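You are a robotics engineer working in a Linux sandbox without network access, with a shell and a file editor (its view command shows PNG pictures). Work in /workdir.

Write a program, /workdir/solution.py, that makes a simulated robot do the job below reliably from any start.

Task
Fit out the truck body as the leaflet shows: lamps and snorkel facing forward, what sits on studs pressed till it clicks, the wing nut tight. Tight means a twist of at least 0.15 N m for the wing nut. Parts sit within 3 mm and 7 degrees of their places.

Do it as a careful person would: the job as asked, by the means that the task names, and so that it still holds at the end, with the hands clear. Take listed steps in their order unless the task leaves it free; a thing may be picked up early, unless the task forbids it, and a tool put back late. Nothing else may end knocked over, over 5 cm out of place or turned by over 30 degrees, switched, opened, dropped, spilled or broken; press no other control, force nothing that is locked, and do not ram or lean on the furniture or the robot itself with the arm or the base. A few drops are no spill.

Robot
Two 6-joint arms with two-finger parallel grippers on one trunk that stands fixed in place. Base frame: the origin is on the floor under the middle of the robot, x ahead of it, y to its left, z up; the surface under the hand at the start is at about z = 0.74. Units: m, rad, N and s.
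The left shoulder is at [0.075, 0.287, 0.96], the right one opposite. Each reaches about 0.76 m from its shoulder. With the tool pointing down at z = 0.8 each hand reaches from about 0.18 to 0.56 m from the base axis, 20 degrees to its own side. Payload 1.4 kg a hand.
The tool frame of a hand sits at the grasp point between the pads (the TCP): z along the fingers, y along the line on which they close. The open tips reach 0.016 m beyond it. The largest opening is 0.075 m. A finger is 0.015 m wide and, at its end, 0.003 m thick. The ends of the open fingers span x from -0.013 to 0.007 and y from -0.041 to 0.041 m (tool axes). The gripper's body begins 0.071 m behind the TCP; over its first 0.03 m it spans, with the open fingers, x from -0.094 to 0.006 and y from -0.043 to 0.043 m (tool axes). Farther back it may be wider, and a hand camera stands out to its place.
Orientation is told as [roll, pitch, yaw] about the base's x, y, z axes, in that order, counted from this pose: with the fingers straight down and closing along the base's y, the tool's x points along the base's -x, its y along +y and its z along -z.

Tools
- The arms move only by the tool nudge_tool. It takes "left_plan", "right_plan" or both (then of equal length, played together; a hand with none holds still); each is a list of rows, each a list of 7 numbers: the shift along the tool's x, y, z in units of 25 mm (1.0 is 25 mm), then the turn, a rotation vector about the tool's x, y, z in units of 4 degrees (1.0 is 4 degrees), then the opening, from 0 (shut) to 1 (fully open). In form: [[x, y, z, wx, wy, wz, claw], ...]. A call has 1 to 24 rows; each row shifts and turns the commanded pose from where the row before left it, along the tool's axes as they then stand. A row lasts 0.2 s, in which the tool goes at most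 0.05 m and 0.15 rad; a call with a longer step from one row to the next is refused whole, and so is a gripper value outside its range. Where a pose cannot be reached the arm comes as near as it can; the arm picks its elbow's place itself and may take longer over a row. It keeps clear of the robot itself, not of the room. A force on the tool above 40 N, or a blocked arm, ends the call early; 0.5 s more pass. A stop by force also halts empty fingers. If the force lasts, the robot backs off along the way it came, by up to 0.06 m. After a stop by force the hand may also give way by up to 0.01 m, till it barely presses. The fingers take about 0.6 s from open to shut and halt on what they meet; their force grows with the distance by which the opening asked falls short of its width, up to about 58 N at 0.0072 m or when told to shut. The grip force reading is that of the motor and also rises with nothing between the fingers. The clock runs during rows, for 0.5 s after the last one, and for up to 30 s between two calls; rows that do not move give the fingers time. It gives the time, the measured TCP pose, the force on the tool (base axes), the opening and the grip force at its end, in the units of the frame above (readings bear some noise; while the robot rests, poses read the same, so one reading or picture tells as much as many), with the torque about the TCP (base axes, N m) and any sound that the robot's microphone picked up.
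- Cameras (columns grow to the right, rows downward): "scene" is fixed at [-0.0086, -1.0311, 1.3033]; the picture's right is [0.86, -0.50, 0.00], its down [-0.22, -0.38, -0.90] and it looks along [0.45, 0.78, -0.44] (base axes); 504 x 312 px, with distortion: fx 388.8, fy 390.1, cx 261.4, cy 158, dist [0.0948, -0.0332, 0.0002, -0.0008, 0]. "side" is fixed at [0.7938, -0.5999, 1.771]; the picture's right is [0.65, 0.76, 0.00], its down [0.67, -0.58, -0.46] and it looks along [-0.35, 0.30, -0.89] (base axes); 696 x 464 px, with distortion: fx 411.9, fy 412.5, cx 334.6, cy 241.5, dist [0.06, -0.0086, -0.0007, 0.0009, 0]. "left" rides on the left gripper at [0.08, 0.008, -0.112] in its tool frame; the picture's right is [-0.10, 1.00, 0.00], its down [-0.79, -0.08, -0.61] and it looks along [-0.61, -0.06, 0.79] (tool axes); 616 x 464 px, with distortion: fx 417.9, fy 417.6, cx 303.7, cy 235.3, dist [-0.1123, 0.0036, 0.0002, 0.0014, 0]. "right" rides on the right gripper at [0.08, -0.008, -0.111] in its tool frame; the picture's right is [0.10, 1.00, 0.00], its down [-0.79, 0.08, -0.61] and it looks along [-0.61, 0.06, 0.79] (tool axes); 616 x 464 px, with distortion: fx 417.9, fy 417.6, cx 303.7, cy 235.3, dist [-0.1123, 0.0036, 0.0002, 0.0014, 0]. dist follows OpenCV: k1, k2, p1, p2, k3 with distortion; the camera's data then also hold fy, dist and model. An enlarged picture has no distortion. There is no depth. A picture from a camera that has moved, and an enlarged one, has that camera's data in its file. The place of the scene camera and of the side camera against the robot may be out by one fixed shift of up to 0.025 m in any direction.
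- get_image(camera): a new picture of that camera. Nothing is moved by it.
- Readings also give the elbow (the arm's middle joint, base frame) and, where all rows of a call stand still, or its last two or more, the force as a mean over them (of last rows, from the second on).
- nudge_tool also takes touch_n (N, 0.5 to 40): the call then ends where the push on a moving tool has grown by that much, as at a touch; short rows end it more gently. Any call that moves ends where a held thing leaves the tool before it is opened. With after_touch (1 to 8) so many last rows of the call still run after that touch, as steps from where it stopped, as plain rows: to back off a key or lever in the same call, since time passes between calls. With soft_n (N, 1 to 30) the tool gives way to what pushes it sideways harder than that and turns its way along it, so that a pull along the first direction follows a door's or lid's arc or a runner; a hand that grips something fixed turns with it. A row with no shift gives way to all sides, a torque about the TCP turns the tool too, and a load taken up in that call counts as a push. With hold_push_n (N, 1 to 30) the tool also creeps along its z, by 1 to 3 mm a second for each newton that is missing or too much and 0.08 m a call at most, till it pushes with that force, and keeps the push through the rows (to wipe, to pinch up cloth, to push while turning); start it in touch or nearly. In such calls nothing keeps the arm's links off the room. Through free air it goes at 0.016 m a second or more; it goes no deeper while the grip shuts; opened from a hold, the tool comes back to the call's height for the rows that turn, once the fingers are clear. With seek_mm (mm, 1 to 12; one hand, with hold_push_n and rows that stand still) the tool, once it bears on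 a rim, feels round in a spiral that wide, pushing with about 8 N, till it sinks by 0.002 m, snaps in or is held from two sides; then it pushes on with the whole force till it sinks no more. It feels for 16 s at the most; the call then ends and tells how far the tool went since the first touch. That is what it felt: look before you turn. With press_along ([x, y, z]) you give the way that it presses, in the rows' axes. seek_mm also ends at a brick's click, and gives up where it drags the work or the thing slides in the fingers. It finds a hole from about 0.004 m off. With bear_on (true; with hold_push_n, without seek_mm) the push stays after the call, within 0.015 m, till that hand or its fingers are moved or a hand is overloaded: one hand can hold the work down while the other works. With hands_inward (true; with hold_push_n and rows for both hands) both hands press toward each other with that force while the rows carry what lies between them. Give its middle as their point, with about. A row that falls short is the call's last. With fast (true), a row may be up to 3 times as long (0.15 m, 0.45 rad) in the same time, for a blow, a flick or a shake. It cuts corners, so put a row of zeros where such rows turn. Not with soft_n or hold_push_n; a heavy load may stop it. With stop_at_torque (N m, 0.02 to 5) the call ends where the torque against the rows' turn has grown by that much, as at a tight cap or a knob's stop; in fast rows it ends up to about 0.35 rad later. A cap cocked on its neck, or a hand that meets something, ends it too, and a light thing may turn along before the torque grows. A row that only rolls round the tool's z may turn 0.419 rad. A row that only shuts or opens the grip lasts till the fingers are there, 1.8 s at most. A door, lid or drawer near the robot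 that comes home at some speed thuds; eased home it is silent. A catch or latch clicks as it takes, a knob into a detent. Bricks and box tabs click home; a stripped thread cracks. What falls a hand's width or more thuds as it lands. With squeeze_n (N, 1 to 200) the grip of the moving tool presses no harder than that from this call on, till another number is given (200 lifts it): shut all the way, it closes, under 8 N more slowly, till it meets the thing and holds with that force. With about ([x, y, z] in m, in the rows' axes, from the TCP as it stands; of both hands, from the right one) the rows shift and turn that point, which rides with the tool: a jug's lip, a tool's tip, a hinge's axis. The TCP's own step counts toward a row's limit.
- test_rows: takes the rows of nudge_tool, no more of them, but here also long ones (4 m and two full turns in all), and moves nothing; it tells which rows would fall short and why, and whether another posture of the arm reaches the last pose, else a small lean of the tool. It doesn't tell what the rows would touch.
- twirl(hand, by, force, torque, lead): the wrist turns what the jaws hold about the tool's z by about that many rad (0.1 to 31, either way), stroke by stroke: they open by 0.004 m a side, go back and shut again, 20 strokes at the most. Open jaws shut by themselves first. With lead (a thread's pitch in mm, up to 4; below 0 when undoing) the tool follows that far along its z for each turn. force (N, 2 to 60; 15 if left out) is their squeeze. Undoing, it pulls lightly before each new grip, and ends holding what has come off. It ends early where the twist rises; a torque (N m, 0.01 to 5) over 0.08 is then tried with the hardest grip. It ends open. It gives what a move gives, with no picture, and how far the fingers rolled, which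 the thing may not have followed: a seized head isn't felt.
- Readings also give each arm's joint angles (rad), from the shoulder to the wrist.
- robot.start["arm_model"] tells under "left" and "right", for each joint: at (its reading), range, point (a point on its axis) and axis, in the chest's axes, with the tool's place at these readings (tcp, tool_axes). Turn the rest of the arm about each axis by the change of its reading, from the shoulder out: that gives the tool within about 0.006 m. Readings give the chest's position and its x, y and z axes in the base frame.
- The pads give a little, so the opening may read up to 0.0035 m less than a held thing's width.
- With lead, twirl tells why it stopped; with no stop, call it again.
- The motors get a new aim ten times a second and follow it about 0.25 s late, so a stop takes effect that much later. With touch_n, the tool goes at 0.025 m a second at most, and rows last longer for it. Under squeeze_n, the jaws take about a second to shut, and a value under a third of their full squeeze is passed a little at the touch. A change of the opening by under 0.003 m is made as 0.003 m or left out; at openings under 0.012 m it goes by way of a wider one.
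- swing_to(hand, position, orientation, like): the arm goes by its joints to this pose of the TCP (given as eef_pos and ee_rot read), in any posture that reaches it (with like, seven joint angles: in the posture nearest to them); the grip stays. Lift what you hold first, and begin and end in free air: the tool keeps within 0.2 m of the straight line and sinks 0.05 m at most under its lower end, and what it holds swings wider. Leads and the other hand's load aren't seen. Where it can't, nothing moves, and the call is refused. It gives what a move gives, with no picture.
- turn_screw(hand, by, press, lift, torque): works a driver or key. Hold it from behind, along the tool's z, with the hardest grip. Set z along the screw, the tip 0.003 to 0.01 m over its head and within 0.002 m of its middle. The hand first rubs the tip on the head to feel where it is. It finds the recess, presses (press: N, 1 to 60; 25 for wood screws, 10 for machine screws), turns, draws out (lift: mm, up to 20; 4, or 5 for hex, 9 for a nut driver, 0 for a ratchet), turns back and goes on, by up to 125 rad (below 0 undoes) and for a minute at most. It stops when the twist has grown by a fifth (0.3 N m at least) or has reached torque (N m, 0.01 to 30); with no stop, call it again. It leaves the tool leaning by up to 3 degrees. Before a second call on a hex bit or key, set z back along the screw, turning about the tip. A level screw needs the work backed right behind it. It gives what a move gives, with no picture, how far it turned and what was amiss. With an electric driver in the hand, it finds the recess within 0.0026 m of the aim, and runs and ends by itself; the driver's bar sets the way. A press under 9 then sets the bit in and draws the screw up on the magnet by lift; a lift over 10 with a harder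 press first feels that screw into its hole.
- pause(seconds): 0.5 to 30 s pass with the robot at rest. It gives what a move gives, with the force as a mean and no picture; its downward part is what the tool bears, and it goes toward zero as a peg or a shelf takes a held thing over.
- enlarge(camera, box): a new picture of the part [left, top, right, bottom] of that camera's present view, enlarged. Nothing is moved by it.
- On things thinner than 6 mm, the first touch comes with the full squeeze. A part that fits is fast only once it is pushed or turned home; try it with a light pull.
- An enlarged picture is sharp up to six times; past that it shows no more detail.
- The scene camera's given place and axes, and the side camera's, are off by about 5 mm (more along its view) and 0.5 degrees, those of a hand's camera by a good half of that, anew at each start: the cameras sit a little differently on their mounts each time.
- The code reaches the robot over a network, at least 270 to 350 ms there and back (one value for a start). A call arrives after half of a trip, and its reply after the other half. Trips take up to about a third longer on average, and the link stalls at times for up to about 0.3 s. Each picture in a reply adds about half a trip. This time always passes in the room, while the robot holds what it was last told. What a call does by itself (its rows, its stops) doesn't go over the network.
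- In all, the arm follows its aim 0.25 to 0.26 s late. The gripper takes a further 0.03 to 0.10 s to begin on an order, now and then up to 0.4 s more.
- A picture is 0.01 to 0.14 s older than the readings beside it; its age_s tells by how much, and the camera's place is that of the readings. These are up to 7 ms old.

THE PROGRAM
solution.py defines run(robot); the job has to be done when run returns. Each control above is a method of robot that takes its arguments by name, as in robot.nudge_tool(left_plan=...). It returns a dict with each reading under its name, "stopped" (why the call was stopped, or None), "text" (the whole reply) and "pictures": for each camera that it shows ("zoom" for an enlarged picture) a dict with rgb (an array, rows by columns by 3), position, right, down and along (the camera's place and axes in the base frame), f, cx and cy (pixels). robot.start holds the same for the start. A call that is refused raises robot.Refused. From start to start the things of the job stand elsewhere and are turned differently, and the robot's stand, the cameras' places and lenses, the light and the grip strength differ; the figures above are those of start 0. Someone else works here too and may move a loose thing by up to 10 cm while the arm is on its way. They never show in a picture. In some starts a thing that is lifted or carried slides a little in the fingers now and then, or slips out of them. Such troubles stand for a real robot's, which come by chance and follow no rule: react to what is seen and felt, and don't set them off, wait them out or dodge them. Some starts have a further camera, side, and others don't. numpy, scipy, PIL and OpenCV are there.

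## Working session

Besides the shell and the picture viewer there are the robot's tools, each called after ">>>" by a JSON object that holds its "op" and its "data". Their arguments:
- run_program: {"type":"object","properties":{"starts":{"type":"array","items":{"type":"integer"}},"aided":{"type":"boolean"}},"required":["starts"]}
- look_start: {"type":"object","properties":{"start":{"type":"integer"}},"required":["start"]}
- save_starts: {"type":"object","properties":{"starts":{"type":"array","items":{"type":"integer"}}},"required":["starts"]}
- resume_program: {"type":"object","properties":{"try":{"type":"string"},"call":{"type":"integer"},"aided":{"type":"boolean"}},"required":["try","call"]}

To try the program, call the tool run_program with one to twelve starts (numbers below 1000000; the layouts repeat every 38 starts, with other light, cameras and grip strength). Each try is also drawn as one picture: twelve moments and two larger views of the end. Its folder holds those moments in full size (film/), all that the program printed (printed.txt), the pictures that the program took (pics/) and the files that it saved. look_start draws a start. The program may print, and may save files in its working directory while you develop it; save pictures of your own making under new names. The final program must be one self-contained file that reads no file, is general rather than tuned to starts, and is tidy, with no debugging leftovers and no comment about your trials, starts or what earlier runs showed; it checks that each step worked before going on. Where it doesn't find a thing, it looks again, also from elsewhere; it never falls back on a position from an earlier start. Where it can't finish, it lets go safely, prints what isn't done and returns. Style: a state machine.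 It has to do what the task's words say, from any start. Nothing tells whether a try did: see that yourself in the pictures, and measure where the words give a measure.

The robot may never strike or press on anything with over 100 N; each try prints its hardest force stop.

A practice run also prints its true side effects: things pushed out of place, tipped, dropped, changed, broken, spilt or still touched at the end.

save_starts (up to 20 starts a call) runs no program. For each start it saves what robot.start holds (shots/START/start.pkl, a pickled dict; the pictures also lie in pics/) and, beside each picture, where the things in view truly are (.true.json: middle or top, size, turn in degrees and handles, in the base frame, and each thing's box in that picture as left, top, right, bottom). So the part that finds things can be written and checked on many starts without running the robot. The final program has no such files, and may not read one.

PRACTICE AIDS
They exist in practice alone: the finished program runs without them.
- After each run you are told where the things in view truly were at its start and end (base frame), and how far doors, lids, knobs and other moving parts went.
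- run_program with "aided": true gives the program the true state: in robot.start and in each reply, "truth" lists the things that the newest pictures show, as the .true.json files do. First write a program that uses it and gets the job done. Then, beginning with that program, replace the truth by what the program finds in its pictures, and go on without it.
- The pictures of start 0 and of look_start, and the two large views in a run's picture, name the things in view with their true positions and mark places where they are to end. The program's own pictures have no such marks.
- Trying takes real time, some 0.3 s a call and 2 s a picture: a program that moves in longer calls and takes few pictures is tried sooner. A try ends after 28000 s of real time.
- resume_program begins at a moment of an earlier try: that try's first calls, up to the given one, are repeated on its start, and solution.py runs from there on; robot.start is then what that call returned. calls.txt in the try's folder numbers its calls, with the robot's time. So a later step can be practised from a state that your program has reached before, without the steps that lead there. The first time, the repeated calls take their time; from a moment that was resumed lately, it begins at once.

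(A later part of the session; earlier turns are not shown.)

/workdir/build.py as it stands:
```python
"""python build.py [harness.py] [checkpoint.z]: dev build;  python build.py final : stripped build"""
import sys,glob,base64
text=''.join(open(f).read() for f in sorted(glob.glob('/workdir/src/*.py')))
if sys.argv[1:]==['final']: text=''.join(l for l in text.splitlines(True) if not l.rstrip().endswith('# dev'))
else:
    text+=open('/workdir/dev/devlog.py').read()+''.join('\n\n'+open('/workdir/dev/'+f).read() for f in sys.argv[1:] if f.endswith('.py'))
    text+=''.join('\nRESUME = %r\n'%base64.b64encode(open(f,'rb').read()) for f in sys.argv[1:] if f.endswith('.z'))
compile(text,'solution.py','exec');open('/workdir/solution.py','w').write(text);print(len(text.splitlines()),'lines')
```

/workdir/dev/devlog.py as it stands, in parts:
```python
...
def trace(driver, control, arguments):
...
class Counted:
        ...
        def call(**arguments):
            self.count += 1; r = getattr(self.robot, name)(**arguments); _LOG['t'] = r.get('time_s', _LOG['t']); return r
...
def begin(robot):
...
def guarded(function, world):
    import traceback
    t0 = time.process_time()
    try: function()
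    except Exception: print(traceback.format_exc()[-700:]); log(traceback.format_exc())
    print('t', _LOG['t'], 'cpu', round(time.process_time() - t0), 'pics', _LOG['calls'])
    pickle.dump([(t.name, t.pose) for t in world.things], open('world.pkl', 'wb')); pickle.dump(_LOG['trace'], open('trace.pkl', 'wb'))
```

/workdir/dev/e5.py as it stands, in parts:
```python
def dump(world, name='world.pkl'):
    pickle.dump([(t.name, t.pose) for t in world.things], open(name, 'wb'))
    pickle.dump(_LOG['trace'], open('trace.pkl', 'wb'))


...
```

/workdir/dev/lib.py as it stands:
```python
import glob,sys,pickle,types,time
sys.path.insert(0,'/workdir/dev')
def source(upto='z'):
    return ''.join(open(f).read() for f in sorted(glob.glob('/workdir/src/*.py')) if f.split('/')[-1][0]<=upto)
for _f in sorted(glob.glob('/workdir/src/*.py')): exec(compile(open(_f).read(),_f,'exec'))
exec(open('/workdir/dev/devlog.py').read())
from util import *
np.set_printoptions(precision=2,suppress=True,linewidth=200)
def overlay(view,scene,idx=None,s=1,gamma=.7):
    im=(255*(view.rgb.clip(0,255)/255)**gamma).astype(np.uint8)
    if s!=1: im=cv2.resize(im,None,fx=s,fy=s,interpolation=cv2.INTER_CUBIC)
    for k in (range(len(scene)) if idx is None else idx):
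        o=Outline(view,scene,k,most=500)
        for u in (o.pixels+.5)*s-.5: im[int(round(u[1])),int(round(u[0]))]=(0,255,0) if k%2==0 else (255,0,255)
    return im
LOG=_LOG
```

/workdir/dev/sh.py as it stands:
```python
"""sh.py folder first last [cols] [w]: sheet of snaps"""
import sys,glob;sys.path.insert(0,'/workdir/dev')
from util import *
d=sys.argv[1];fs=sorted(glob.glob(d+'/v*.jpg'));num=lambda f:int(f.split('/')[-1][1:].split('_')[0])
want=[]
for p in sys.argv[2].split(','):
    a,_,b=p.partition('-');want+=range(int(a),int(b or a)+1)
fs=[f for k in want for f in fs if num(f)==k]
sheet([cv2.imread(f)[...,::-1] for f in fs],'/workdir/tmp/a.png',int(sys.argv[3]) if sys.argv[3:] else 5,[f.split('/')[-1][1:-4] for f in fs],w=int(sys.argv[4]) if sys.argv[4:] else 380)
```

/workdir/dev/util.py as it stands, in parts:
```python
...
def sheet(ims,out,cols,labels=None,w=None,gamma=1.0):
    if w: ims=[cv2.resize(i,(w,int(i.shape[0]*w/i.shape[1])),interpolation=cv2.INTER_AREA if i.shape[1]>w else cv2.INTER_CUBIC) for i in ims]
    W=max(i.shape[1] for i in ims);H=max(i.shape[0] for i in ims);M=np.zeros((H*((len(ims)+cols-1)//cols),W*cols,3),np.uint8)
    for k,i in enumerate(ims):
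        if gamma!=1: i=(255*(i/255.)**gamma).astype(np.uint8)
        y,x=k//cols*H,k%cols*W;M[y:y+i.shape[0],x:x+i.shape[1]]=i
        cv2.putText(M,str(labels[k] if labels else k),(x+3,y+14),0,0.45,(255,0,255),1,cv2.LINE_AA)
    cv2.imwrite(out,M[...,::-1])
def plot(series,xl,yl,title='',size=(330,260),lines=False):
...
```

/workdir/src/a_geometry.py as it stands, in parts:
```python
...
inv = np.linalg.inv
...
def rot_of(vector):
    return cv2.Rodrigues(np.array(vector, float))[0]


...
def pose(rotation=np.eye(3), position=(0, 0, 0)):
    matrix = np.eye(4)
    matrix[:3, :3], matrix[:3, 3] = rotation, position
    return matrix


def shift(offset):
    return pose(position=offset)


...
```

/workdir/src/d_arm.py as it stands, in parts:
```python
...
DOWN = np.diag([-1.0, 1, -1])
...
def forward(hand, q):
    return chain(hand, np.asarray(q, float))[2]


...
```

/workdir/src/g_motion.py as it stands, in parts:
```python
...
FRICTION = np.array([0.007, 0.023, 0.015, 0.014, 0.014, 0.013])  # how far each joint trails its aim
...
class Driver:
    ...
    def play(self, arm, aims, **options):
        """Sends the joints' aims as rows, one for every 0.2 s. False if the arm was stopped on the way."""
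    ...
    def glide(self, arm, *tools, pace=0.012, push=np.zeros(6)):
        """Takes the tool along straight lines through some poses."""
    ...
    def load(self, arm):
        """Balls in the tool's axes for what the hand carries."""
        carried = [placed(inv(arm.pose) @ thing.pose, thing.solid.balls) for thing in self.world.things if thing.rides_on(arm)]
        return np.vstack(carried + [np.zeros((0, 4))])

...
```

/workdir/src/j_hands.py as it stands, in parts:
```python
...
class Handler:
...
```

```bash
cd /workdir; sed -n '/checkpoint.*survey/,$p' runs/018_start14/log.txt | grep -v "   see\|   grid\|settled" | sed 's/Pinch(point=//; s/axis=array//; s/  */ /g' | awk '/->/{printf "%s ", substr($3,1,4); next} {print}' | cut -c1-200; tail -3 runs/018_start14/calls.txt; ls runs/018_start14/k*
```

```text
 211.2 == checkpoint 64 survey
 211.2 PICK cooler left (0, 0, 28), ([0., 1., 0.]), width=50.5, depths=(10, 6), cost=0.0) lean 29.71
v050 v051 v052 v053  245.8 shut 50.20 of 50.50 51.10 [0.22 0.13 0.48 0.09 0.98 0.22]
v054  247.6 in hand [-0.11 0.01 -0.71 0.28 -1.07 0.19] [0.59 0.27 0.40 0.33 0.47 0.44]
v055 v056 v057 v058 v059 v060 v061  272.2 align 1.13 [0.97 0.09 9.83 -0.16 0.04 0.49] [0.36 0.23 0.27 0.23 0.33 0.28]
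v062  285.3 align 1.00 [-0.10 0.96 7.15 -0.06 0.44 0.13] [0.36 0.23 0.27 0.23 0.33 0.28]
v063  297.3 align 1.21 [-0.77 0.87 7.15 -0.41 0.55 0.64] [0.32 0.22 0.25 0.19 0.28 0.22]
v064  309.5 align 0.54 [0.33 0.35 7.63 -0.97 0.11 0.16] [0.29 0.21 0.24 0.17 0.25 0.19]
 321.6 == checkpoint 133 cooleraligned
 324.5 down 6 [-1.91 -1.34 9.53 -1.53 0.57 0.10] F [4.90 -5.60 0.40] 50.00
 327.4 down 4 [-1.56 -0.86 6.85 -1.36 0.48 0.24] F [1.70 -1.20 4.90] 50.00
 330.2 down 2 [-1.51 -0.79 6.36 -1.38 0.47 0.15] F [0.20 0.30 6.20] 50.00
 333.1 down 0 [-1.61 -0.62 5.86 -1.38 0.47 0.11] F [1.10 -0.30 10.50] 50.00
v065 v066 v067  336.5 push 5 [-1.11 0.38 5.31 -1.24 0.28 0.07] F [-3.94 5.42 12.03] 50.00
 338.1 push 10 [-0.33 0.91 3.79 -1.03 -0.02 0.07] F [-4.63 5.72 16.60] 50.00
 339.8 push 15 [1.38 2.32 0.53 -0.64 -0.53 -0.02] F [0.13 0.49 22.89] 50.00
 341.4 push 20 [2.83 3.93 -3.32 -0.29 -0.77 0.01] F [0.69 -0.04 27.04] 50.00
 342.7 !! nudge_tool stopped in row 3 (left hand): the arm was blocked; the commanded pose is now the measured one ['stopped in row 3 (left hand): the arm was blocked; the commanded pose is now the me
 342.7 push 25 [-1.89 1.46 5.89 -1.00 0.63 -0.06] F [-0.27 2.58 29.01] 50.00
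 344.8 !! nudge_tool stopped in row 7 (left hand): the arm was blocked; the commanded pose is now the measured one ['stopped in row 7 (left hand): the arm was blocked; the commanded pose is now the me
 344.8 push 30 [-1.44 1.82 5.00 -1.00 0.63 -0.08] F [-5.60 7.60 -0.20] 50.00
v068  347.1 eased [-1.85 2.16 6.24 -0.82 0.17 -0.10] F [-5.10 7.50 11.00] 50.00
v069 v070 v071  350.8 left [-1.17 2.71 6.10 -0.59 -0.07 -0.19] F [8.00 -8.30 -0.70] 58.10
 350.8 == checkpoint 157 coolerdone
 350.8 PICK water can right (0, 0, 31), ([0., 1., 0.]), width=33.5, depths=(8, 5), cost=0.0) lean 0.13
v072 v073 v074 v075  398.9 shut 32.90 of 33.50 50.70 [-0.57 -0.18 -0.08 0.04 -0.73 0.73]
v076  400.8 in hand [0.69 0.29 0.16 0.19 0.61 -0.43] [0.50 0.29 0.60 0.37 0.38 0.49]
v077 v078 v079 v080 v081 v082 v083  414.2 align 3.58 [3.26 0.51 20.62 0.11 -0.35 0.20] [0.39 0.22 0.32 0.17 0.19 0.23]
v084  427.7 align 0.98 [0.70 0.64 15.27 0.56 -0.04 0.06] [0.78 0.72 0.98 0.21 0.21 0.24]
v085  439.7 align 0.92 [0.50 0.66 16.97 0.71 -0.94 0.24] [0.89 0.85 1.07 0.22 0.22 0.24]
v086  451.8 align 0.84 [0.53 0.51 15.64 1.09 -1.25 0.30] [0.97 0.95 0.92 0.21 0.22 0.24]
 463.9 == checkpoint 227 water canaligned
 466.7 down 14 [-0.36 0.23 13.45 1.28 -1.51 0.13] F [-1.00 -0.80 1.70] 32.90
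 469.6 down 10 [-0.38 0.39 7.41 1.55 -1.36 -0.27] F [-2.10 -1.00 1.40] 32.90
 472.4 down 6 [-0.54 0.71 6.53 1.69 -1.41 -0.04] F [-2.60 0.00 1.20] 32.90
 475.3 down 2 [-0.25 0.46 2.44 1.86 -1.30 -0.11] F [-2.10 -1.20 3.50] 32.90
v087 v088 v089 v090 v091 v092  480.9 left [-0.41 0.16 1.59 0.23 -0.94 0.30] F [-0.70 -0.60 -3.30] 41.00
 480.9 == checkpoint 243 water candone
 480.9 PICK extinguisher left (0, 0, 28), ([0., 1., 0.]), width=13.6, depths=(8, 5), cost=0.0) lean 22.51
v093 v094 v095 v096  505.1 shut 12.40 of 13.60 50.70 [-0.10 1.26 0.37 -0.75 0.30 0.41]
v097  507.0 in hand [0.38 0.05 -0.81 0.03 -0.52 0.45] [0.61 0.27 0.51 0.41 0.61 2.03]
v098 v099 v100 v101 v102 v103 v104  534.1 align 2.43 [-2.08 -1.17 14.63 0.09 0.18 0.11] [0.31 0.21 0.17 0.29 0.43 1.94]
v105  547.5 align 0.46 [-0.05 0.23 14.79 0.53 -0.09 0.45] [0.30 0.19 0.23 0.25 0.39 1.86]
v106  551.4 align 0.38 [0.22 0.23 15.53 0.58 -0.21 0.38] [0.28 0.18 0.22 0.22 0.36 1.78]
 551.4 == checkpoint 283 extinguisheraligned
 555.1 down 14 [0.76 0.86 15.86 0.79 -0.32 0.38] F [5.50 -5.40 -0.70] 12.40
 558.0 down 10 [0.44 0.39 11.45 0.73 -0.11 -0.28] F [-3.70 3.70 1.50] 12.40
 560.8 down 6 [0.17 -0.40 3.04 0.26 0.18 -0.20] F [-4.00 2.20 1.70] 12.40
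 562.2 down 2 [0.15 -0.22 1.56 0.43 0.20 -0.72] F [-0.10 0.40 0.50] 12.40
v107 v108 v109 v110 v111 v112  568.4 left [-0.38 0.29 1.43 -0.04 -1.33 -1.47] F [-0.50 -0.90 -2.60] 20.30
 568.4 == checkpoint 298 extinguisherdone
 568.4 PICK rack right (0, -77.1, 27.9), ([0., 1., 0.]), width=5.4, depths=(12, 8), cost=0.0) lean 21.07
v113 v114 v115 v116  610.1 shut 4.90 of 5.40 50.80 [-1.08 -0.41 -0.84 0.84 0.76 -0.46]
v117  611.9 in hand [-0.28 0.17 -0.68 -0.84 0.53 0.39] [0.52 0.21 0.39 0.18 0.17 0.23]
v118 v119 v120 v121 v122 v123 v124  637.8 align 6.56 [-4.47 -4.60 4.31 -1.46 0.20 0.37] [0.35 0.35 0.53 0.12 0.11 0.08]
v125  651.5 align 1.32 [-0.17 -0.78 4.51 -0.23 0.31 0.01] [0.35 0.23 0.52 0.11 0.10 0.07]
v126  653.8 align 0.22 [-0.18 0.02 7.88 0.16 0.34 -0.02] [0.29 0.20 0.44 0.10 0.09 0.06]
 653.8 == checkpoint 349 rackaligned
 657.5 down 6 [0.19 -0.79 4.41 -0.36 0.32 -0.10] F [-0.80 0.20 1.10] 4.90
 660.4 down 4 [0.24 -0.78 3.47 -0.47 0.32 -0.05] F [4.80 0.50 0.90] 4.90
 663.3 down 2 [0.20 -0.65 2.80 -0.58 0.31 0.06] F [-2.30 -0.30 4.80] 4.90
 666.1 down 0 [-0.41 -1.17 0.39 -0.94 0.48 0.04] F [-3.20 1.50 5.40] 4.90
v127 v128 v129  670.1 push 5 [-0.92 -8.16 -8.71 -3.17 0.55 0.05] F [-1.68 -0.03 7.94] 4.90
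 671.7 push 10 [-0.59 -9.91 -10.27 -3.68 0.48 -0.02] F [0.66 0.05 13.60] 4.90
 673.3 !! nudge_tool None ['the right forearm leant on something, up to 14 N']
 673.3 push 15 [-2.04 -33.55 -38.69 -9.69 1.14 -0.54] F [-2.00 2.00 5.00] 5.10
 674.9 !! nudge_tool None ['the right forearm leant on something, up to 12 N']
 674.9 push 20 [-1.99 -33.28 -39.11 -9.72 1.15 -0.61] F [-1.84 1.21 7.19] 5.10
 676.6 !! nudge_tool None ['the right forearm leant on something, up to 10 N']
 676.6 push 25 [-3.17 -35.19 -41.35 -10.36 2.05 -0.97] F [0.24 0.93 13.96] 5.10
 678.2 !! nudge_tool None ['the right forearm leant on something, up to 8 N']
 678.2 push 30 [-3.28 -38.42 -45.47 -11.33 2.31 -1.42] F [1.27 1.12 17.10] 5.10
v130  681.3 !! nudge_tool None ['the right forearm leant on something, up to 10 N']
 681.3 eased [-2.45 -28.64 -36.15 -8.90 2.22 -1.28] F [-6.50 0.90 -6.60] 5.10
 682.5 !! nudge_tool None ['the right forearm leant on something, up to 10 N']
v131 v132 v133  684.8 left [-0.83 -26.85 -37.49 -6.37 2.31 1.30] F [-1.10 1.10 -3.10] 13.00
 684.8 == checkpoint 373 rackdone
371 685.1 s enlarge
372 686.0 s enlarge
373 686.7 s enlarge
runs/018_start14/k0064_survey.z
runs/018_start14/k0133_cooleraligned.z
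runs/018_start14/k0157_coolerdone.z
runs/018_start14/k0227_watercanaligned.z
runs/018_start14/k0243_watercandone.z
runs/018_start14/k0283_extinguisheraligned.z
runs/018_start14/k0298_extinguisherdone.z
runs/018_start14/k0349_rackaligned.z
runs/018_start14/k0373_rackdone.z
```

```bash
cd /workdir; rm tmp/a.png; python dev/sh.py runs/018_start14 53,54,60,61,63,65,66,69,84,87,107,116,124-133 6 330
```

```text
(no output)
```

View /workdir/tmp/a.png

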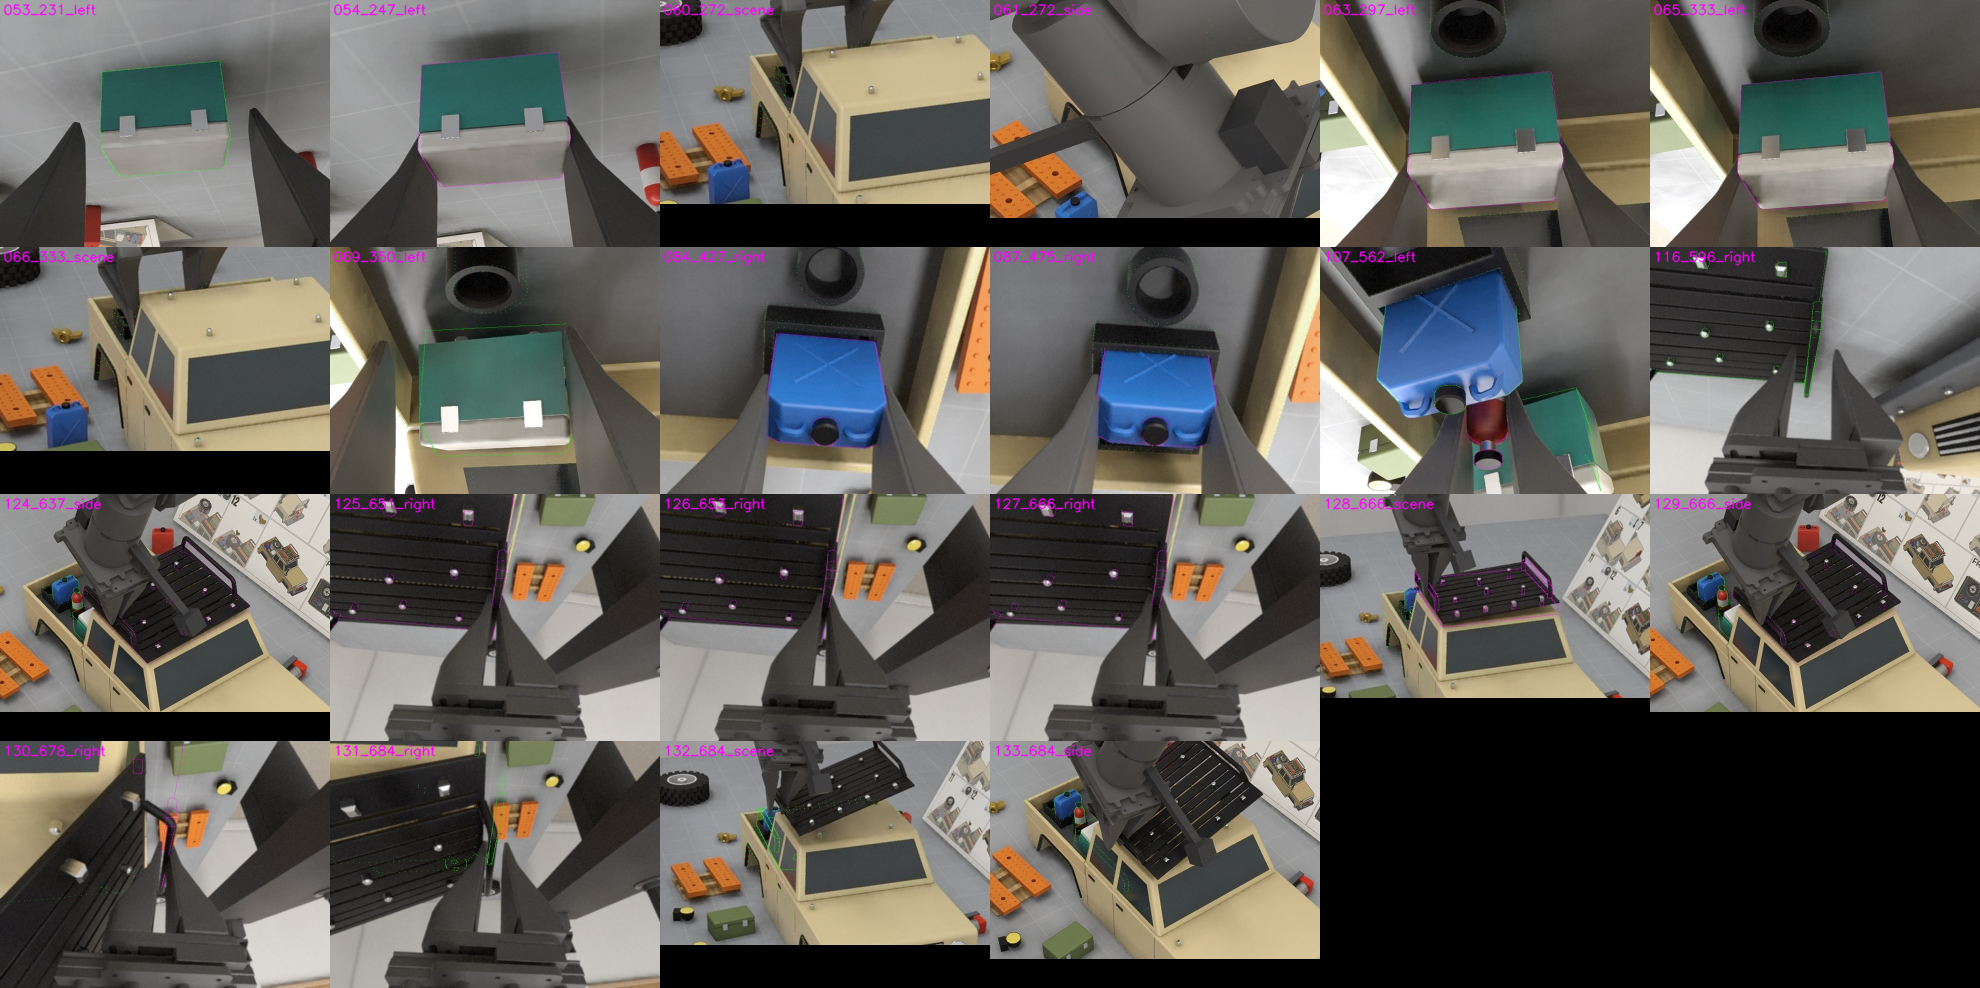

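```bash
cd /workdir; export OMP_NUM_THREADS=1; cat > tmp/t.py <<'E'
import pickle,numpy as np
np.set_printoptions(precision=1,suppress=True,linewidth=220,sign=' ')
T=pickle.load(open('runs/018_start14/trace.pkl','rb'))
for a,b in zip(T,T[1:]):
    if 272<b['t']<298 or 414<b['t']<430:
        h=b['hand'];q0,a0,w0,*_=a[h];q1,a1,w1,*_=b[h]
        f=lambda v:' '.join(f'{x*1e3:6.1f}' for x in v)
        print(f"{b['t']:.0f} daim {f(a1-a0)} | dq {f(q1-q0)} | lag {f(a1-q1)}")
E
python tmp/t.py
```

```text
272 daim   -6.5   11.4   61.2  -44.6   30.5  -26.9 | dq  -10.1   12.6   23.6  -44.4    0.6   -8.5 | lag   -6.6   32.1   -0.1   -7.6   15.4   -9.9
275 daim    0.0    4.1    0.0   -4.7    4.2   28.9 | dq   -0.0    3.2    9.3  -11.7    3.0    7.1 | lag   -6.5   33.1   -9.4   -0.6   16.6   11.9
277 daim    0.0  -52.3    0.0    0.0    3.9    2.5 | dq    0.9   -3.3    0.8    0.1    0.1    1.0 | lag   -7.4  -16.0  -10.2   -0.7   20.3   13.4
278 daim    0.0    0.0    0.0   -1.4    3.8    0.0 | dq    0.0    1.7   -4.4    3.3    0.9    1.9 | lag   -7.5  -17.7   -5.8   -5.4   23.3   11.5
280 daim    0.0    0.0    0.0   -0.9    3.5    0.0 | dq   -0.4   -0.5    0.1    0.2   -0.2   -0.4 | lag   -7.0  -17.2   -5.9   -6.6   27.0   11.9
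281 daim    0.0    0.0    0.0   -1.0    3.4    0.0 | dq   -0.3   -1.6    2.3   -1.7    2.2    5.5 | lag   -6.7  -15.6   -8.2   -5.8   28.2    6.4
282 daim    0.0    0.0    0.0    0.0    1.7  -23.8 | dq   -0.0    0.7   -1.7    1.6    0.8   -1.6 | lag   -6.7  -16.2   -6.5   -7.4   29.0  -15.8
284 daim    0.0    0.0    0.0    0.0    0.0   -3.5 | dq    0.0   -1.9    3.3   -3.5    0.6   -3.2 | lag   -6.7  -14.4   -9.8   -3.9   28.4  -16.1
285 daim    0.0    0.0    0.7    0.0    0.0    0.0 | dq    0.5   -1.3    2.7   -2.8    1.7   -6.0 | lag   -7.2  -13.0  -11.8   -1.1   26.8  -10.1
287 daim    0.0   -0.8    0.0    0.0    0.0   36.8 | dq   -1.4    1.1   -2.7    0.8   12.1   13.3 | lag   -5.8  -14.9   -9.1   -1.9   14.7   13.5
289 daim    0.0    0.0    0.0    0.0  -45.2  -39.7 | dq    0.7    2.4   -5.0    3.1  -16.4  -11.3 | lag   -6.5  -17.3   -4.1   -5.1  -14.2  -15.0
290 daim    0.0    0.0    2.0    0.0   -4.8    0.0 | dq   -0.5   -2.7    5.6   -3.4  -14.6   -6.6 | lag   -6.0  -14.6   -7.6   -1.7   -4.4   -8.3
292 daim    0.0   -1.0    0.0    0.0   27.6    0.0 | dq   -0.1   -2.0    4.2   -5.9    7.8   -1.1 | lag   -5.9  -13.6  -11.8    4.2   15.3   -7.2
293 daim    0.0   -2.5    2.6    0.0    2.3    0.0 | dq   -0.0    1.6   -3.5    3.0    1.7    0.3 | lag   -5.9  -17.7   -5.7    1.2   16.0   -7.5
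294 daim    0.0   -1.7    2.3    0.0    0.0   -1.5 | dq   -0.0    0.1   -0.3    0.7    0.9    1.9 | lag   -5.9  -19.6   -3.1    0.5   15.1  -10.8
296 daim    0.0    0.0    1.3    0.0    0.0   -1.2 | dq   -0.1   -0.4    0.8   -0.4   -0.1   -0.1 | lag   -5.8  -19.2   -2.6    0.9   15.2  -11.9
297 daim    0.0   -1.7    2.2    0.0    0.0    0.0 | dq   -0.3   -7.3   15.3  -12.2    1.0   -3.2 | lag   -5.5  -13.6  -15.7   13.1   14.1   -8.7
414 daim   -1.7   14.3   65.7  -52.8    2.3    2.6 | dq   -2.0    9.4   37.8  -45.2    1.0    1.0 | lag  -11.1   23.2   30.4  -26.8   19.3  -14.1
418 daim    0.0   12.6    0.0    0.0   14.4    0.0 | dq   -0.9   11.8    1.2   -1.2    2.7   -0.6 | lag  -10.1   24.0   29.2  -25.6   31.0  -13.4
419 daim    0.0    0.0    0.0    0.0   10.1   -1.7 | dq   -0.3   -0.4    1.1   -0.7    0.2   -4.3 | lag   -9.8   24.4   28.1  -25.0   40.9  -10.8
420 daim    0.0    0.0    0.0    0.0    8.8    0.0 | dq    0.4    0.5   -0.3   -0.1   12.2    0.8 | lag  -10.2   23.9   28.4  -24.8   37.5  -11.6
422 daim    0.0    0.0    0.0   -2.0    0.0   39.4 | dq    0.2    5.3   -2.7    2.3    0.5   19.4 | lag  -10.4   18.6   31.1  -29.2   37.1    8.5
423 daim    0.0  -44.2    0.0    0.0    0.0  -24.2 | dq   -0.8   -3.1    2.4   -1.8    1.9   -1.8 | lag   -9.6  -22.6   28.7  -27.4   35.2  -14.0
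425 daim    0.0   -1.7    0.0    0.0  -48.6  -13.3 | dq   -0.3   -1.8    3.5   -4.5  -13.5  -11.9 | lag   -9.3  -22.5   25.2  -22.9    0.0  -15.4
426 daim   -2.6   -1.1    0.0    0.0    0.0    0.0 | dq   -2.0    0.5   -1.0    1.2   -4.1   -2.1 | lag   -9.8  -24.1   26.2  -24.1    4.1  -13.3
428 daim   -2.3   -3.0    1.5    0.0    0.0    0.0 | dq   -0.8   -1.6    2.5   -2.0   -1.6   -0.8 | lag  -11.4  -25.5   25.3  -22.1    5.7  -12.4
430 daim   -2.2   -1.7    0.0    0.0    0.0    0.0 | dq   -1.0    0.0   -0.2    0.4   -1.3   -1.0 | lag  -12.6  -27.3   25.5  -22.5    7.1  -11.4
```

```bash
cd /workdir; cat > dev/e7.py <<'E'
def run(robot):
    W, D, S, extra = begin(robot); H = Handler(S); out = []
    def go():
        arm = W.arms['right']
        for stage in range(3):
            if stage == 0: D.glide(arm, shift(0.03 * Z) @ arm.pose)
            if stage == 1: D.glide(arm, shift((-0.1, -0.1, 0.05)) @ arm.pose)
            if stage == 2: D.glide(arm, shift((0.25, 0, 0.05)) @ arm.pose @ pose(rot_of(inv(arm.pose)[:3, :3] @ (-0.6 * Y))))
            for step in [0.004] * 16 + [-0.004] * 22 + [0.0015] * 36:
                D.play(arm, [arm.aim + step * np.array([.5, 1.3, -1, 1, 1, 1])] * 2)
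                r = D.reply
                out.append((stage, arm.aim.copy(), arm.q.copy(), np.delete(r['right_joint angles'], 2), np.array(r['right_eef_pos']), np.array(r['right_ee_rot']), arm.force))
    guarded(go, W); pickle.dump(out, open('out.pkl', 'wb'))
E
python build.py e7.py runs/018_start14/k0227_watercanaligned.z
```

```text
2056 lines
```

>>> {"op": "resume_program", "data": {"try": "018_start14", "call": 227}}

```text
start 14: the program ran to its end; ended at 752 s after 226 calls; force stops 0; side effects: water can is still touched; picture: runs/019_start14/film.png
truly, at the start (base frame, m): truck body middle [0.467, -0.247, 0.818], turned -87.0 degrees; fuel can middle [0.628, 0.021, 0.763], turned 53.0 degrees; water can middle [0.315, -0.161, 0.763], turned -80.0 degrees; model extinguisher middle [0.545, 0.228, 0.763], turned 74.0 degrees; spare tyre middle [0.313, 0.284, 0.757], turned 80.0 degrees; roof rack middle [0.546, -0.646, 0.756], turned -160.0 degrees; spot lamp middle [0.253, -0.17, 0.747], turned 170.0 degrees; spot lamp middle [0.263, -0.276, 0.747], turned -32.0 degrees; spot lamp middle [0.289, -0.427, 0.747], turned -64.0 degrees; spot lamp middle [0.296, -0.593, 0.747], turned 5.0 degrees; recovery board middle [0.272, -0.079, 0.756], turned -83.0 degrees; recovery board middle [0.322, -0.072, 0.756], turned -83.0 degrees; cargo case middle [0.309, -0.222, 0.754], turned -171.0 degrees; snorkel middle [0.31, -0.683, 0.748], turned 10.0 degrees; winch middle [0.617, -0.305, 0.751], turned -77.0 degrees; bull bar middle [0.382, -0.65, 0.748], turned -170.0 degrees
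truly, at the end (base frame, m): truck body middle [0.467, -0.247, 0.818], turned -87.0 degrees; fuel can middle [0.628, 0.021, 0.763], turned 53.0 degrees; water can middle [0.565, -0.158, 0.976], turned -89.0 degrees; model extinguisher middle [0.545, 0.228, 0.763], turned 74.0 degrees; spare tyre middle [0.313, 0.284, 0.757], turned 80.0 degrees; roof rack middle [0.546, -0.646, 0.756], turned -160.0 degrees; spot lamp middle [0.253, -0.17, 0.747], turned 170.0 degrees; spot lamp middle [0.263, -0.276, 0.747], turned -32.0 degrees; spot lamp middle [0.289, -0.427, 0.747], turned -64.0 degrees; spot lamp middle [0.296, -0.593, 0.747], turned 5.0 degrees; recovery board middle [0.272, -0.079, 0.756], turned -83.0 degrees; recovery board middle [0.322, -0.072, 0.756], turned -83.0 degrees; cargo case middle [0.309, -0.222, 0.754], turned -171.0 degrees; snorkel middle [0.31, -0.683, 0.748], turned 10.0 degrees; winch middle [0.617, -0.305, 0.751], turned -77.0 degrees; bull bar middle [0.382, -0.65, 0.748], turned -170.0 degrees
t 751.5 cpu 1 pics 0
```

```bash
cd /workdir; export OMP_NUM_THREADS=1; cat > tmp/t.py <<'E'
import sys;sys.path.insert(0,'/workdir/dev')
from lib import *
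O=pickle.load(open('runs/019_start14/out.pkl','rb'));ims=[]
for s in range(3):
    o=[x for x in O if x[0]==s];A,Q,R=(np.array([x[k] for x in o]) for k in (1,2,3));print(A[0],(Q-R).mean(0)*1e3,(Q-R).std(0)*1e3)
    for j in range(6):
        x=(A[:,j]-A[:,j].mean())*1e3
        ims.append(plot([(x,(R[:,j]-A[:,j])*1e3),(x,(Q[:,j]-A[:,j])*1e3)],(-70,70),(-45,45),f's{s} J{j+1} q-aim',lines=True))
sheet(ims,'tmp/a.png',6)
E
rm tmp/a.png; python tmp/t.py
```

```text
[ 0.65  0.74  1.11  1.3   1.52 -0.97] [ 0.33  0.61  0.04 -0.65 -0.    0.13] [0.75 1.1  1.59 1.31 0.69 0.7 ]
[ 0.59  0.15  1.76  1.28  1.51 -1.02] [ 0.72  0.44  0.39 -1.15 -0.06  0.7 ] [0.81 0.77 0.79 0.91 0.93 0.86]
[ 0.4   0.61  1.09  0.97  1.75 -1.25] [ 0.26  1.01 -0.55 -0.4   0.07  0.22] [0.58 1.18 1.86 1.53 0.94 0.69]
```

View /workdir/tmp/a.png

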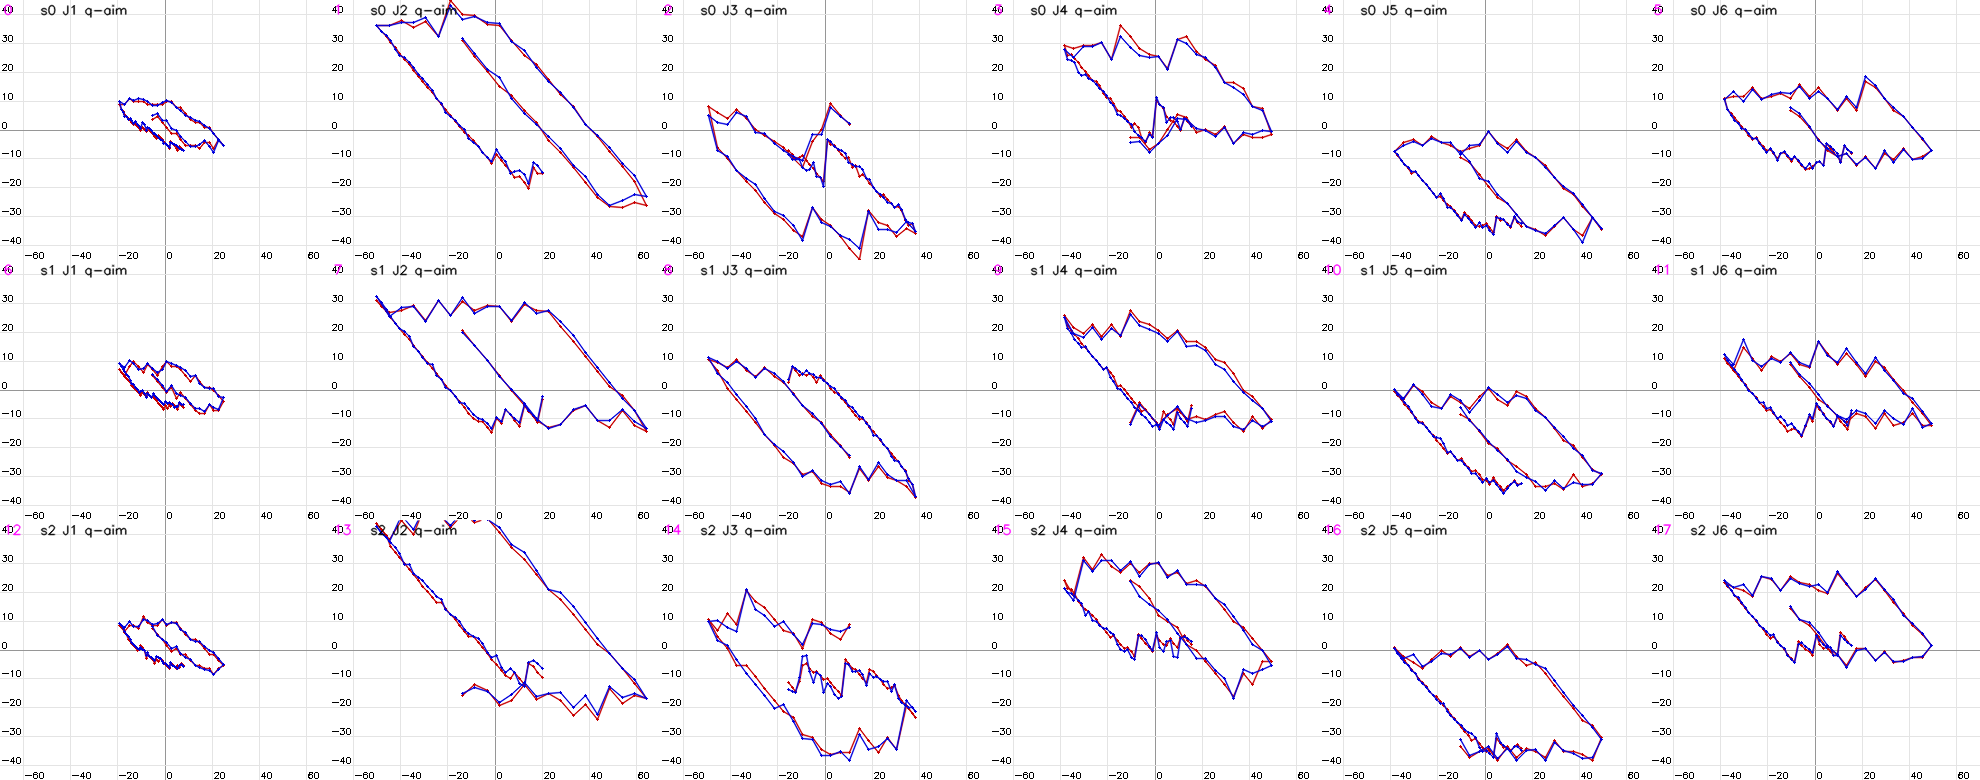

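```bash
cd /workdir; cat > dev/e7.py <<'E'
def run(robot):
    W, D, S, extra = begin(robot); H = Handler(S); out = []; rng = np.random.default_rng(0)
    def go():
        arm = W.arms['right']
        D.glide(arm, shift((0, 0, 0.06)) @ arm.pose)
        base = arm.q + np.array([0, -.008, .012, -.01, .018, 0])
        for mode, (mask, n, back) in enumerate([((0, 0, 0, 1, 1, 1), 1, .05), ((0, 0, 0, 1, 1, 1), 2, .05), ((0, 0, 0, 1, 1, 1), 4, .05), ((0, 0, 0, 1, 1, 1), 2, .04),
                                  ((1, 0, 0, 0, 0, 0), 2, .03), ((0, 1, 0, 0, 0, 0), 2, .075), ((0, 0, 1, 0, 0, 0), 2, .055), ((1, 1, 1, 1, 1, 1), 3, .07), ((0,) * 6, 1, 0)]):
            mask = np.array(mask)
            for k in range(12):
                end = base + mask * (FRICTION + rng.uniform(-.004, .004, 6)); start = end - mask * back
                D.play(arm, [start] * 2 + [start + (end - start) * s for s in np.arange(1, n + 1) / n] + [end])
                r = D.reply
                out.append((mode, arm.aim.copy(), arm.q.copy(), np.delete(r['right_joint angles'], 2), np.array(r['right_eef_pos']), np.array(r['right_ee_rot']), arm.force))
    guarded(go, W); pickle.dump(out, open('out.pkl', 'wb'))
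E
python build.py e7.py runs/018_start14/k0227_watercanaligned.z
```

```text
2058 lines
```

>>> {"op": "resume_program", "data": {"try": "018_start14", "call": 227}}

```text
start 14: the program ran to its end; ended at 670 s after 109 calls; force stops 0; side effects: water can is still touched; picture: runs/020_start14/film.png
truly, at the start (base frame, m): truck body middle [0.467, -0.247, 0.818], turned -87.0 degrees; fuel can middle [0.628, 0.021, 0.763], turned 53.0 degrees; water can middle [0.315, -0.161, 0.763], turned -80.0 degrees; model extinguisher middle [0.545, 0.228, 0.763], turned 74.0 degrees; spare tyre middle [0.313, 0.284, 0.757], turned 80.0 degrees; roof rack middle [0.546, -0.646, 0.756], turned -160.0 degrees; spot lamp middle [0.253, -0.17, 0.747], turned 170.0 degrees; spot lamp middle [0.263, -0.276, 0.747], turned -32.0 degrees; spot lamp middle [0.289, -0.427, 0.747], turned -64.0 degrees; spot lamp middle [0.296, -0.593, 0.747], turned 5.0 degrees; recovery board middle [0.272, -0.079, 0.756], turned -83.0 degrees; recovery board middle [0.322, -0.072, 0.756], turned -83.0 degrees; cargo case middle [0.309, -0.222, 0.754], turned -171.0 degrees; snorkel middle [0.31, -0.683, 0.748], turned 10.0 degrees; winch middle [0.617, -0.305, 0.751], turned -77.0 degrees; bull bar middle [0.382, -0.65, 0.748], turned -170.0 degrees
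truly, at the end (base frame, m): truck body middle [0.467, -0.247, 0.818], turned -87.0 degrees; fuel can middle [0.628, 0.021, 0.763], turned 53.0 degrees; water can middle [0.404, -0.06, 0.904], turned -88.0 degrees; model extinguisher middle [0.545, 0.228, 0.763], turned 74.0 degrees; spare tyre middle [0.313, 0.284, 0.757], turned 80.0 degrees; roof rack middle [0.546, -0.646, 0.756], turned -160.0 degrees; spot lamp middle [0.253, -0.17, 0.747], turned 170.0 degrees; spot lamp middle [0.263, -0.276, 0.747], turned -32.0 degrees; spot lamp middle [0.289, -0.427, 0.747], turned -64.0 degrees; spot lamp middle [0.296, -0.593, 0.747], turned 5.0 degrees; recovery board middle [0.272, -0.079, 0.756], turned -83.0 degrees; recovery board middle [0.322, -0.072, 0.756], turned -83.0 degrees; cargo case middle [0.309, -0.222, 0.754], turned -171.0 degrees; snorkel middle [0.31, -0.683, 0.748], turned 10.0 degrees; winch middle [0.617, -0.305, 0.751], turned -77.0 degrees; bull bar middle [0.382, -0.65, 0.748], turned -170.0 degrees
t 670.3 cpu 1 pics 0
```

```bash
cd /workdir; export OMP_NUM_THREADS=1; cat > tmp/t.py <<'E'
import sys;sys.path.insert(0,'/workdir/dev')
from lib import *
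O=pickle.load(open('runs/020_start14/out.pkl','rb'));np.set_printoptions(precision=1,sign=' ')
for s in range(9):
    o=[x for x in O if x[0]==s][1:];A,Q,R,P,E=(np.array([x[k] for x in o]) for k in (1,2,3,4,5))
    print(s,'lag',(A-R).mean(0)*1e3,'sd raw',(A-R).std(0)*1e3,'sd ik',(A-Q).std(0)*1e3,'tip',(np.array([forward('right',a)[:3,3] for a in A])-P).std(0)*1e3)
print(R[:5]*1e3,P[:5]*1e3,E[:5]*1e3)
for s,j in((1,3),(1,4),(5,1)):
  o=[x for x in O if x[0]==s];print(np.array(sorted([((x[1][j]-o[0][1][j])*1e3,(x[1]-x[3])[j]*1e3) for x in o])).T)
E
python tmp/t.py
```

```text
0 lag [-2.7 -4.7 21.  -1.8 34.4 11.2] sd raw [ 0.5  1.   4.   4.2  1.6  3.2] sd ik [ 0.9  1.3  5.5  5.2  1.7  3. ] tip [ 0.7  0.7  0.9]
1 lag [-2.8 -3.8 19.6  0.5 33.3 12.5] sd raw [ 0.5  0.4  1.3  4.7  1.4  2.2] sd ik [ 1.   1.   1.8  4.8  1.3  1.8] tip [ 0.9  0.5  0.1]
2 lag [-2.  -2.6 17.8  1.3 32.9 10.7] sd raw [ 0.9  0.8  1.   3.9  2.   2.2] sd ik [ 0.5  1.   1.8  4.   1.7  1.8] tip [ 0.7  0.6  0.1]
3 lag [-1.9 -1.7 17.  -0.9 33.7 10.4] sd raw [ 0.8  1.   1.1  5.   1.   2.7] sd ik [ 0.8  1.   2.   5.3  1.   2.3] tip [ 0.8  0.7  0.2]
4 lag [  5.3  -0.3  15.3 -11.2  20.5  -6.6] sd raw [ 3.5  1.3  3.3  1.6  0.9  0. ] sd ik [ 3.2  1.5  3.9  1.7  1.1  0.7] tip [ 1.   0.8  0.4]
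5 lag [ -2.4  37.3   5.  -10.5  20.   -5.7] sd raw [ 0.3  5.9  4.9  1.   1.   1. ] sd ik [ 0.7  6.2  5.7  1.4  0.7  0.6] tip [ 0.6  0.7  1.5]
6 lag [ -2.6  14.6  14.7 -10.2  19.1  -6.6] sd raw [ 0.4  0.8  7.   0.6  0.   0. ] sd ik [ 0.6  1.   7.3  1.1  0.8  0.7] tip [ 1.3  0.8  1.3]
7 lag [  0.6  33.7  16.3   2.2  30.4   5.9] sd raw [ 2.5  4.4  7.7  4.5  1.3  3.2] sd ik [ 2.3  4.6  7.8  4.1  1.4  3.4] tip [ 0.8  1.   1. ]
8 lag [ -3.3  13.    5.8 -13.4  16.1  -6.6] sd raw [ 0.  0.  1.  0.  0.  0.] sd ik [ 0.3  0.7  1.2  0.9  0.7  0.5] tip [ 0.1  0.1  0.1]
[[ 654.  761.  997. 1429. 1513. -956.]
 [ 654.  761.  997. 1429. 1513. -956.]
 [ 654.  761.  997. 1429. 1513. -956.]
 [ 654.  761.  997. 1429. 1513. -956.]
 [ 654.  761.  997. 1429. 1513. -956.]] [[407.3 -66.7 924. ]
 [407.4 -66.6 924. ]
 [407.4 -66.6 924.1]
 [407.4 -66.6 924.1]
 [407.4 -66.6 924.1]] [[  70.  -21. 1607.]
 [  70.  -21. 1607.]
 [  70.  -21. 1607.]
 [  70.  -23. 1607.]
 [  70.  -23. 1607.]]
[[-3.2 -2.9 -1.1 -0.1  0.   0.6  0.9  1.1  1.3  3.2  3.5  4.1]
 [-0.1 -8.8 -1.1  2.9 -4.   8.6 -1.1  2.1 -4.6  3.2  6.5 -1.9]]
[[-4.  -2.9 -1.4 -1.1 -0.7 -0.3  0.   0.8  1.6  1.8  1.8  2.9]
 [36.  35.1 34.6 31.9 32.3 32.8 29.  31.8 32.6 34.8 32.8 31.9]]
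[[-4.6 -4.  -3.2 -2.9 -1.3  0.   0.   1.3  1.4  1.4  1.9  2. ]
 [39.  36.7 21.5 45.8 37.4 24.7 41.7 33.  40.1 38.1 36.6 40.7]]
```

```bash
cd /workdir; cat > dev/e7.py <<'E'
def run(robot):
    W, D, S, extra = begin(robot); H = Handler(S); out = []; rng = np.random.default_rng(0)
    def go():
        arm = W.arms['right']
        D.glide(arm, shift((-0.06, -0.06, 0.08)) @ arm.pose)
        base = arm.q + np.array([0, -.008, .012, -.01, .018, 0])
        def rec(mode):
            r = D.reply
            out.append((mode, arm.aim.copy(), arm.q.copy(), np.delete(r['right_joint angles'], 2), np.array(r['right_eef_pos']), np.array(r['right_ee_rot']), arm.force))
        end = base + FRICTION; start = end - 2 * FRICTION - 0.025
        for mode, (n, still, options) in enumerate([(3, 1, {}), (3, 0, {}), (3, 6, {}), (10, 1, {}), (3, 1, {'touch_n': 40}), (2, 1, {'fast': True})]):
            for k in range(12):
                D.play(arm, [start] * 2 + [start + (end - start) * s for s in np.arange(1, n + 1) / n] + [end] * still, **options); rec(mode)
        for k in range(12):
            D.play(arm, [start] * 2)
            T = forward('right', end); arm.aim = end
            D.call('swing_to', hand='right', position=T[:3, 3].tolist(), orientation=Rotation.from_matrix(T[:3, :3] @ DOWN).as_euler('xyz').tolist()); rec(6)
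    guarded(go, W); pickle.dump(out, open('out.pkl', 'wb'))
E
python build.py e7.py runs/018_start14/k0227_watercanaligned.z
```

```text
2061 lines
```

>>> {"op": "resume_program", "data": {"try": "018_start14", "call": 227}}

```text
start 14: the program ran to its end; ended at 714 s after 97 calls; force stops 0; side effects: water can is still touched; picture: runs/021_start14/film.png
truly, at the start (base frame, m): truck body middle [0.467, -0.247, 0.818], turned -87.0 degrees; fuel can middle [0.628, 0.021, 0.763], turned 53.0 degrees; water can middle [0.315, -0.161, 0.763], turned -80.0 degrees; model extinguisher middle [0.545, 0.228, 0.763], turned 74.0 degrees; spare tyre middle [0.313, 0.284, 0.757], turned 80.0 degrees; roof rack middle [0.546, -0.646, 0.756], turned -160.0 degrees; spot lamp middle [0.253, -0.17, 0.747], turned 170.0 degrees; spot lamp middle [0.263, -0.276, 0.747], turned -32.0 degrees; spot lamp middle [0.289, -0.427, 0.747], turned -64.0 degrees; spot lamp middle [0.296, -0.593, 0.747], turned 5.0 degrees; recovery board middle [0.272, -0.079, 0.756], turned -83.0 degrees; recovery board middle [0.322, -0.072, 0.756], turned -83.0 degrees; cargo case middle [0.309, -0.222, 0.754], turned -171.0 degrees; snorkel middle [0.31, -0.683, 0.748], turned 10.0 degrees; winch middle [0.617, -0.305, 0.751], turned -77.0 degrees; bull bar middle [0.382, -0.65, 0.748], turned -170.0 degrees
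truly, at the end (base frame, m): truck body middle [0.467, -0.247, 0.818], turned -87.0 degrees; fuel can middle [0.628, 0.021, 0.763], turned 53.0 degrees; water can middle [0.347, -0.121, 0.919], turned -88.0 degrees; model extinguisher middle [0.545, 0.228, 0.763], turned 74.0 degrees; spare tyre middle [0.313, 0.284, 0.757], turned 80.0 degrees; roof rack middle [0.546, -0.646, 0.756], turned -160.0 degrees; spot lamp middle [0.253, -0.17, 0.747], turned 170.0 degrees; spot lamp middle [0.263, -0.276, 0.747], turned -32.0 degrees; spot lamp middle [0.289, -0.427, 0.747], turned -64.0 degrees; spot lamp middle [0.296, -0.593, 0.747], turned 5.0 degrees; recovery board middle [0.272, -0.079, 0.756], turned -83.0 degrees; recovery board middle [0.322, -0.072, 0.756], turned -83.0 degrees; cargo case middle [0.309, -0.222, 0.754], turned -171.0 degrees; snorkel middle [0.31, -0.683, 0.748], turned 10.0 degrees; winch middle [0.617, -0.305, 0.751], turned -77.0 degrees; bull bar middle [0.382, -0.65, 0.748], turned -170.0 degrees
t 714.1 cpu 1 pics 0
```

```bash
cd /workdir; export OMP_NUM_THREADS=1; cat > tmp/t.py <<'E'
import sys;sys.path.insert(0,'/workdir/dev')
from lib import *
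O=pickle.load(open('runs/021_start14/out.pkl','rb'));np.set_printoptions(precision=1,sign=' ')
for s in range(7):
    o=[x for x in O if x[0]==s][1:];A,Q,R,P,E=(np.array([x[k] for x in o]) for k in (1,2,3,4,5))
    print(s,'lag',(A-R).mean(0)*1e3,'sd raw',(A-R).std(0)*1e3,'tip',P.std(0)*1e3,'rot',E.std(0)*1e3)
    if s in(0,3,6):print((P-P.mean(0)).T*1e3)
E
python tmp/t.py
```

```text
0 lag [  6.2  17.2  26.9   1.4  33.6  10.6] sd raw [ 1.7  2.3  2.6  2.3  1.4  1.4] tip [ 0.5  0.5  0.6] rot [ 1.5  2.2  2. ]
[[-0.6 -0.1  0.5 -0.2 -0.   0.9  0.6  0.2 -0.9  0.3 -0.7]
 [ 0.4  1.1 -0.8  0.   0.3 -0.2  0.5  0.  -0.1 -0.4 -0.8]
 [-0.  -0.6  0.4 -0.1 -0.4 -0.6  0.6  0.3 -0.9  0.7  1. ]]
1 lag [  6.   18.4  28.8   0.9  35.1  14.6] sd raw [ 1.7  4.1  4.2  2.7  1.4  1.6] tip [ 0.8  0.5  0.7] rot [ 1.6  1.3  2.7]
2 lag [ 7.6 17.6 31.2 -6.2 30.2 12.9] sd raw [ 1.8  2.1  3.3  3.7  2.1  2.6] tip [ 0.8  0.7  0.8] rot [ 1.8  2.3  2.5]
3 lag [ 7.5 20.4 31.6 -7.  27.5 14. ] sd raw [ 1.7  3.3  3.1  2.1  1.9  2.7] tip [ 0.5  0.8  0.7] rot [ 2.3  2.4  2.5]
[[ 0.5  0.8  0.1 -0.2  0.7 -0.3 -0.3 -0.7  0.1 -0.7 -0.5]
 [ 0.7  0.3  1.2 -1.5  0.6 -0.3  0.5  0.  -1.3 -0.1 -0.1]
 [-0.2 -0.8  0.2 -1.3 -0.2 -0.6  1.   0.5  0.9  0.4  0.2]]
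4 lag [ 7.6 23.  30.2 -7.8 26.8 15. ] sd raw [ 2.   2.6  4.4  3.4  1.7  1.6] tip [ 0.6  0.4  0.8] rot [ 2.1  2.1  1.9]
5 lag [  4.2  16.8  31.  -11.   25.5  13. ] sd raw [ 2.6  3.4  4.3  2.8  2.   3.5] tip [ 1.   0.5  0.6] rot [ 2.4  1.4  2.4]
6 lag [  7.5  15.6  16.3  17.   19.9  16.6] sd raw [ 1.7  1.7  2.2  1.8  1.1  1.1] tip [ 0.5  0.3  0.3] rot [ 2.1  1.4  1.3]
[[ 0.  -1.2  0.4  0.   0.6 -0.3  0.2  0.  -0.9  0.5  0.4]
 [ 0.2 -0.5 -0.2 -0.3  0.2  0.3 -0.2  0.  -0.3  0.   0.4]
 [ 0.2 -0.   0.2  0.1  0.3  0.2 -0.1 -0.1 -0.5 -0.4  0.4]]
```

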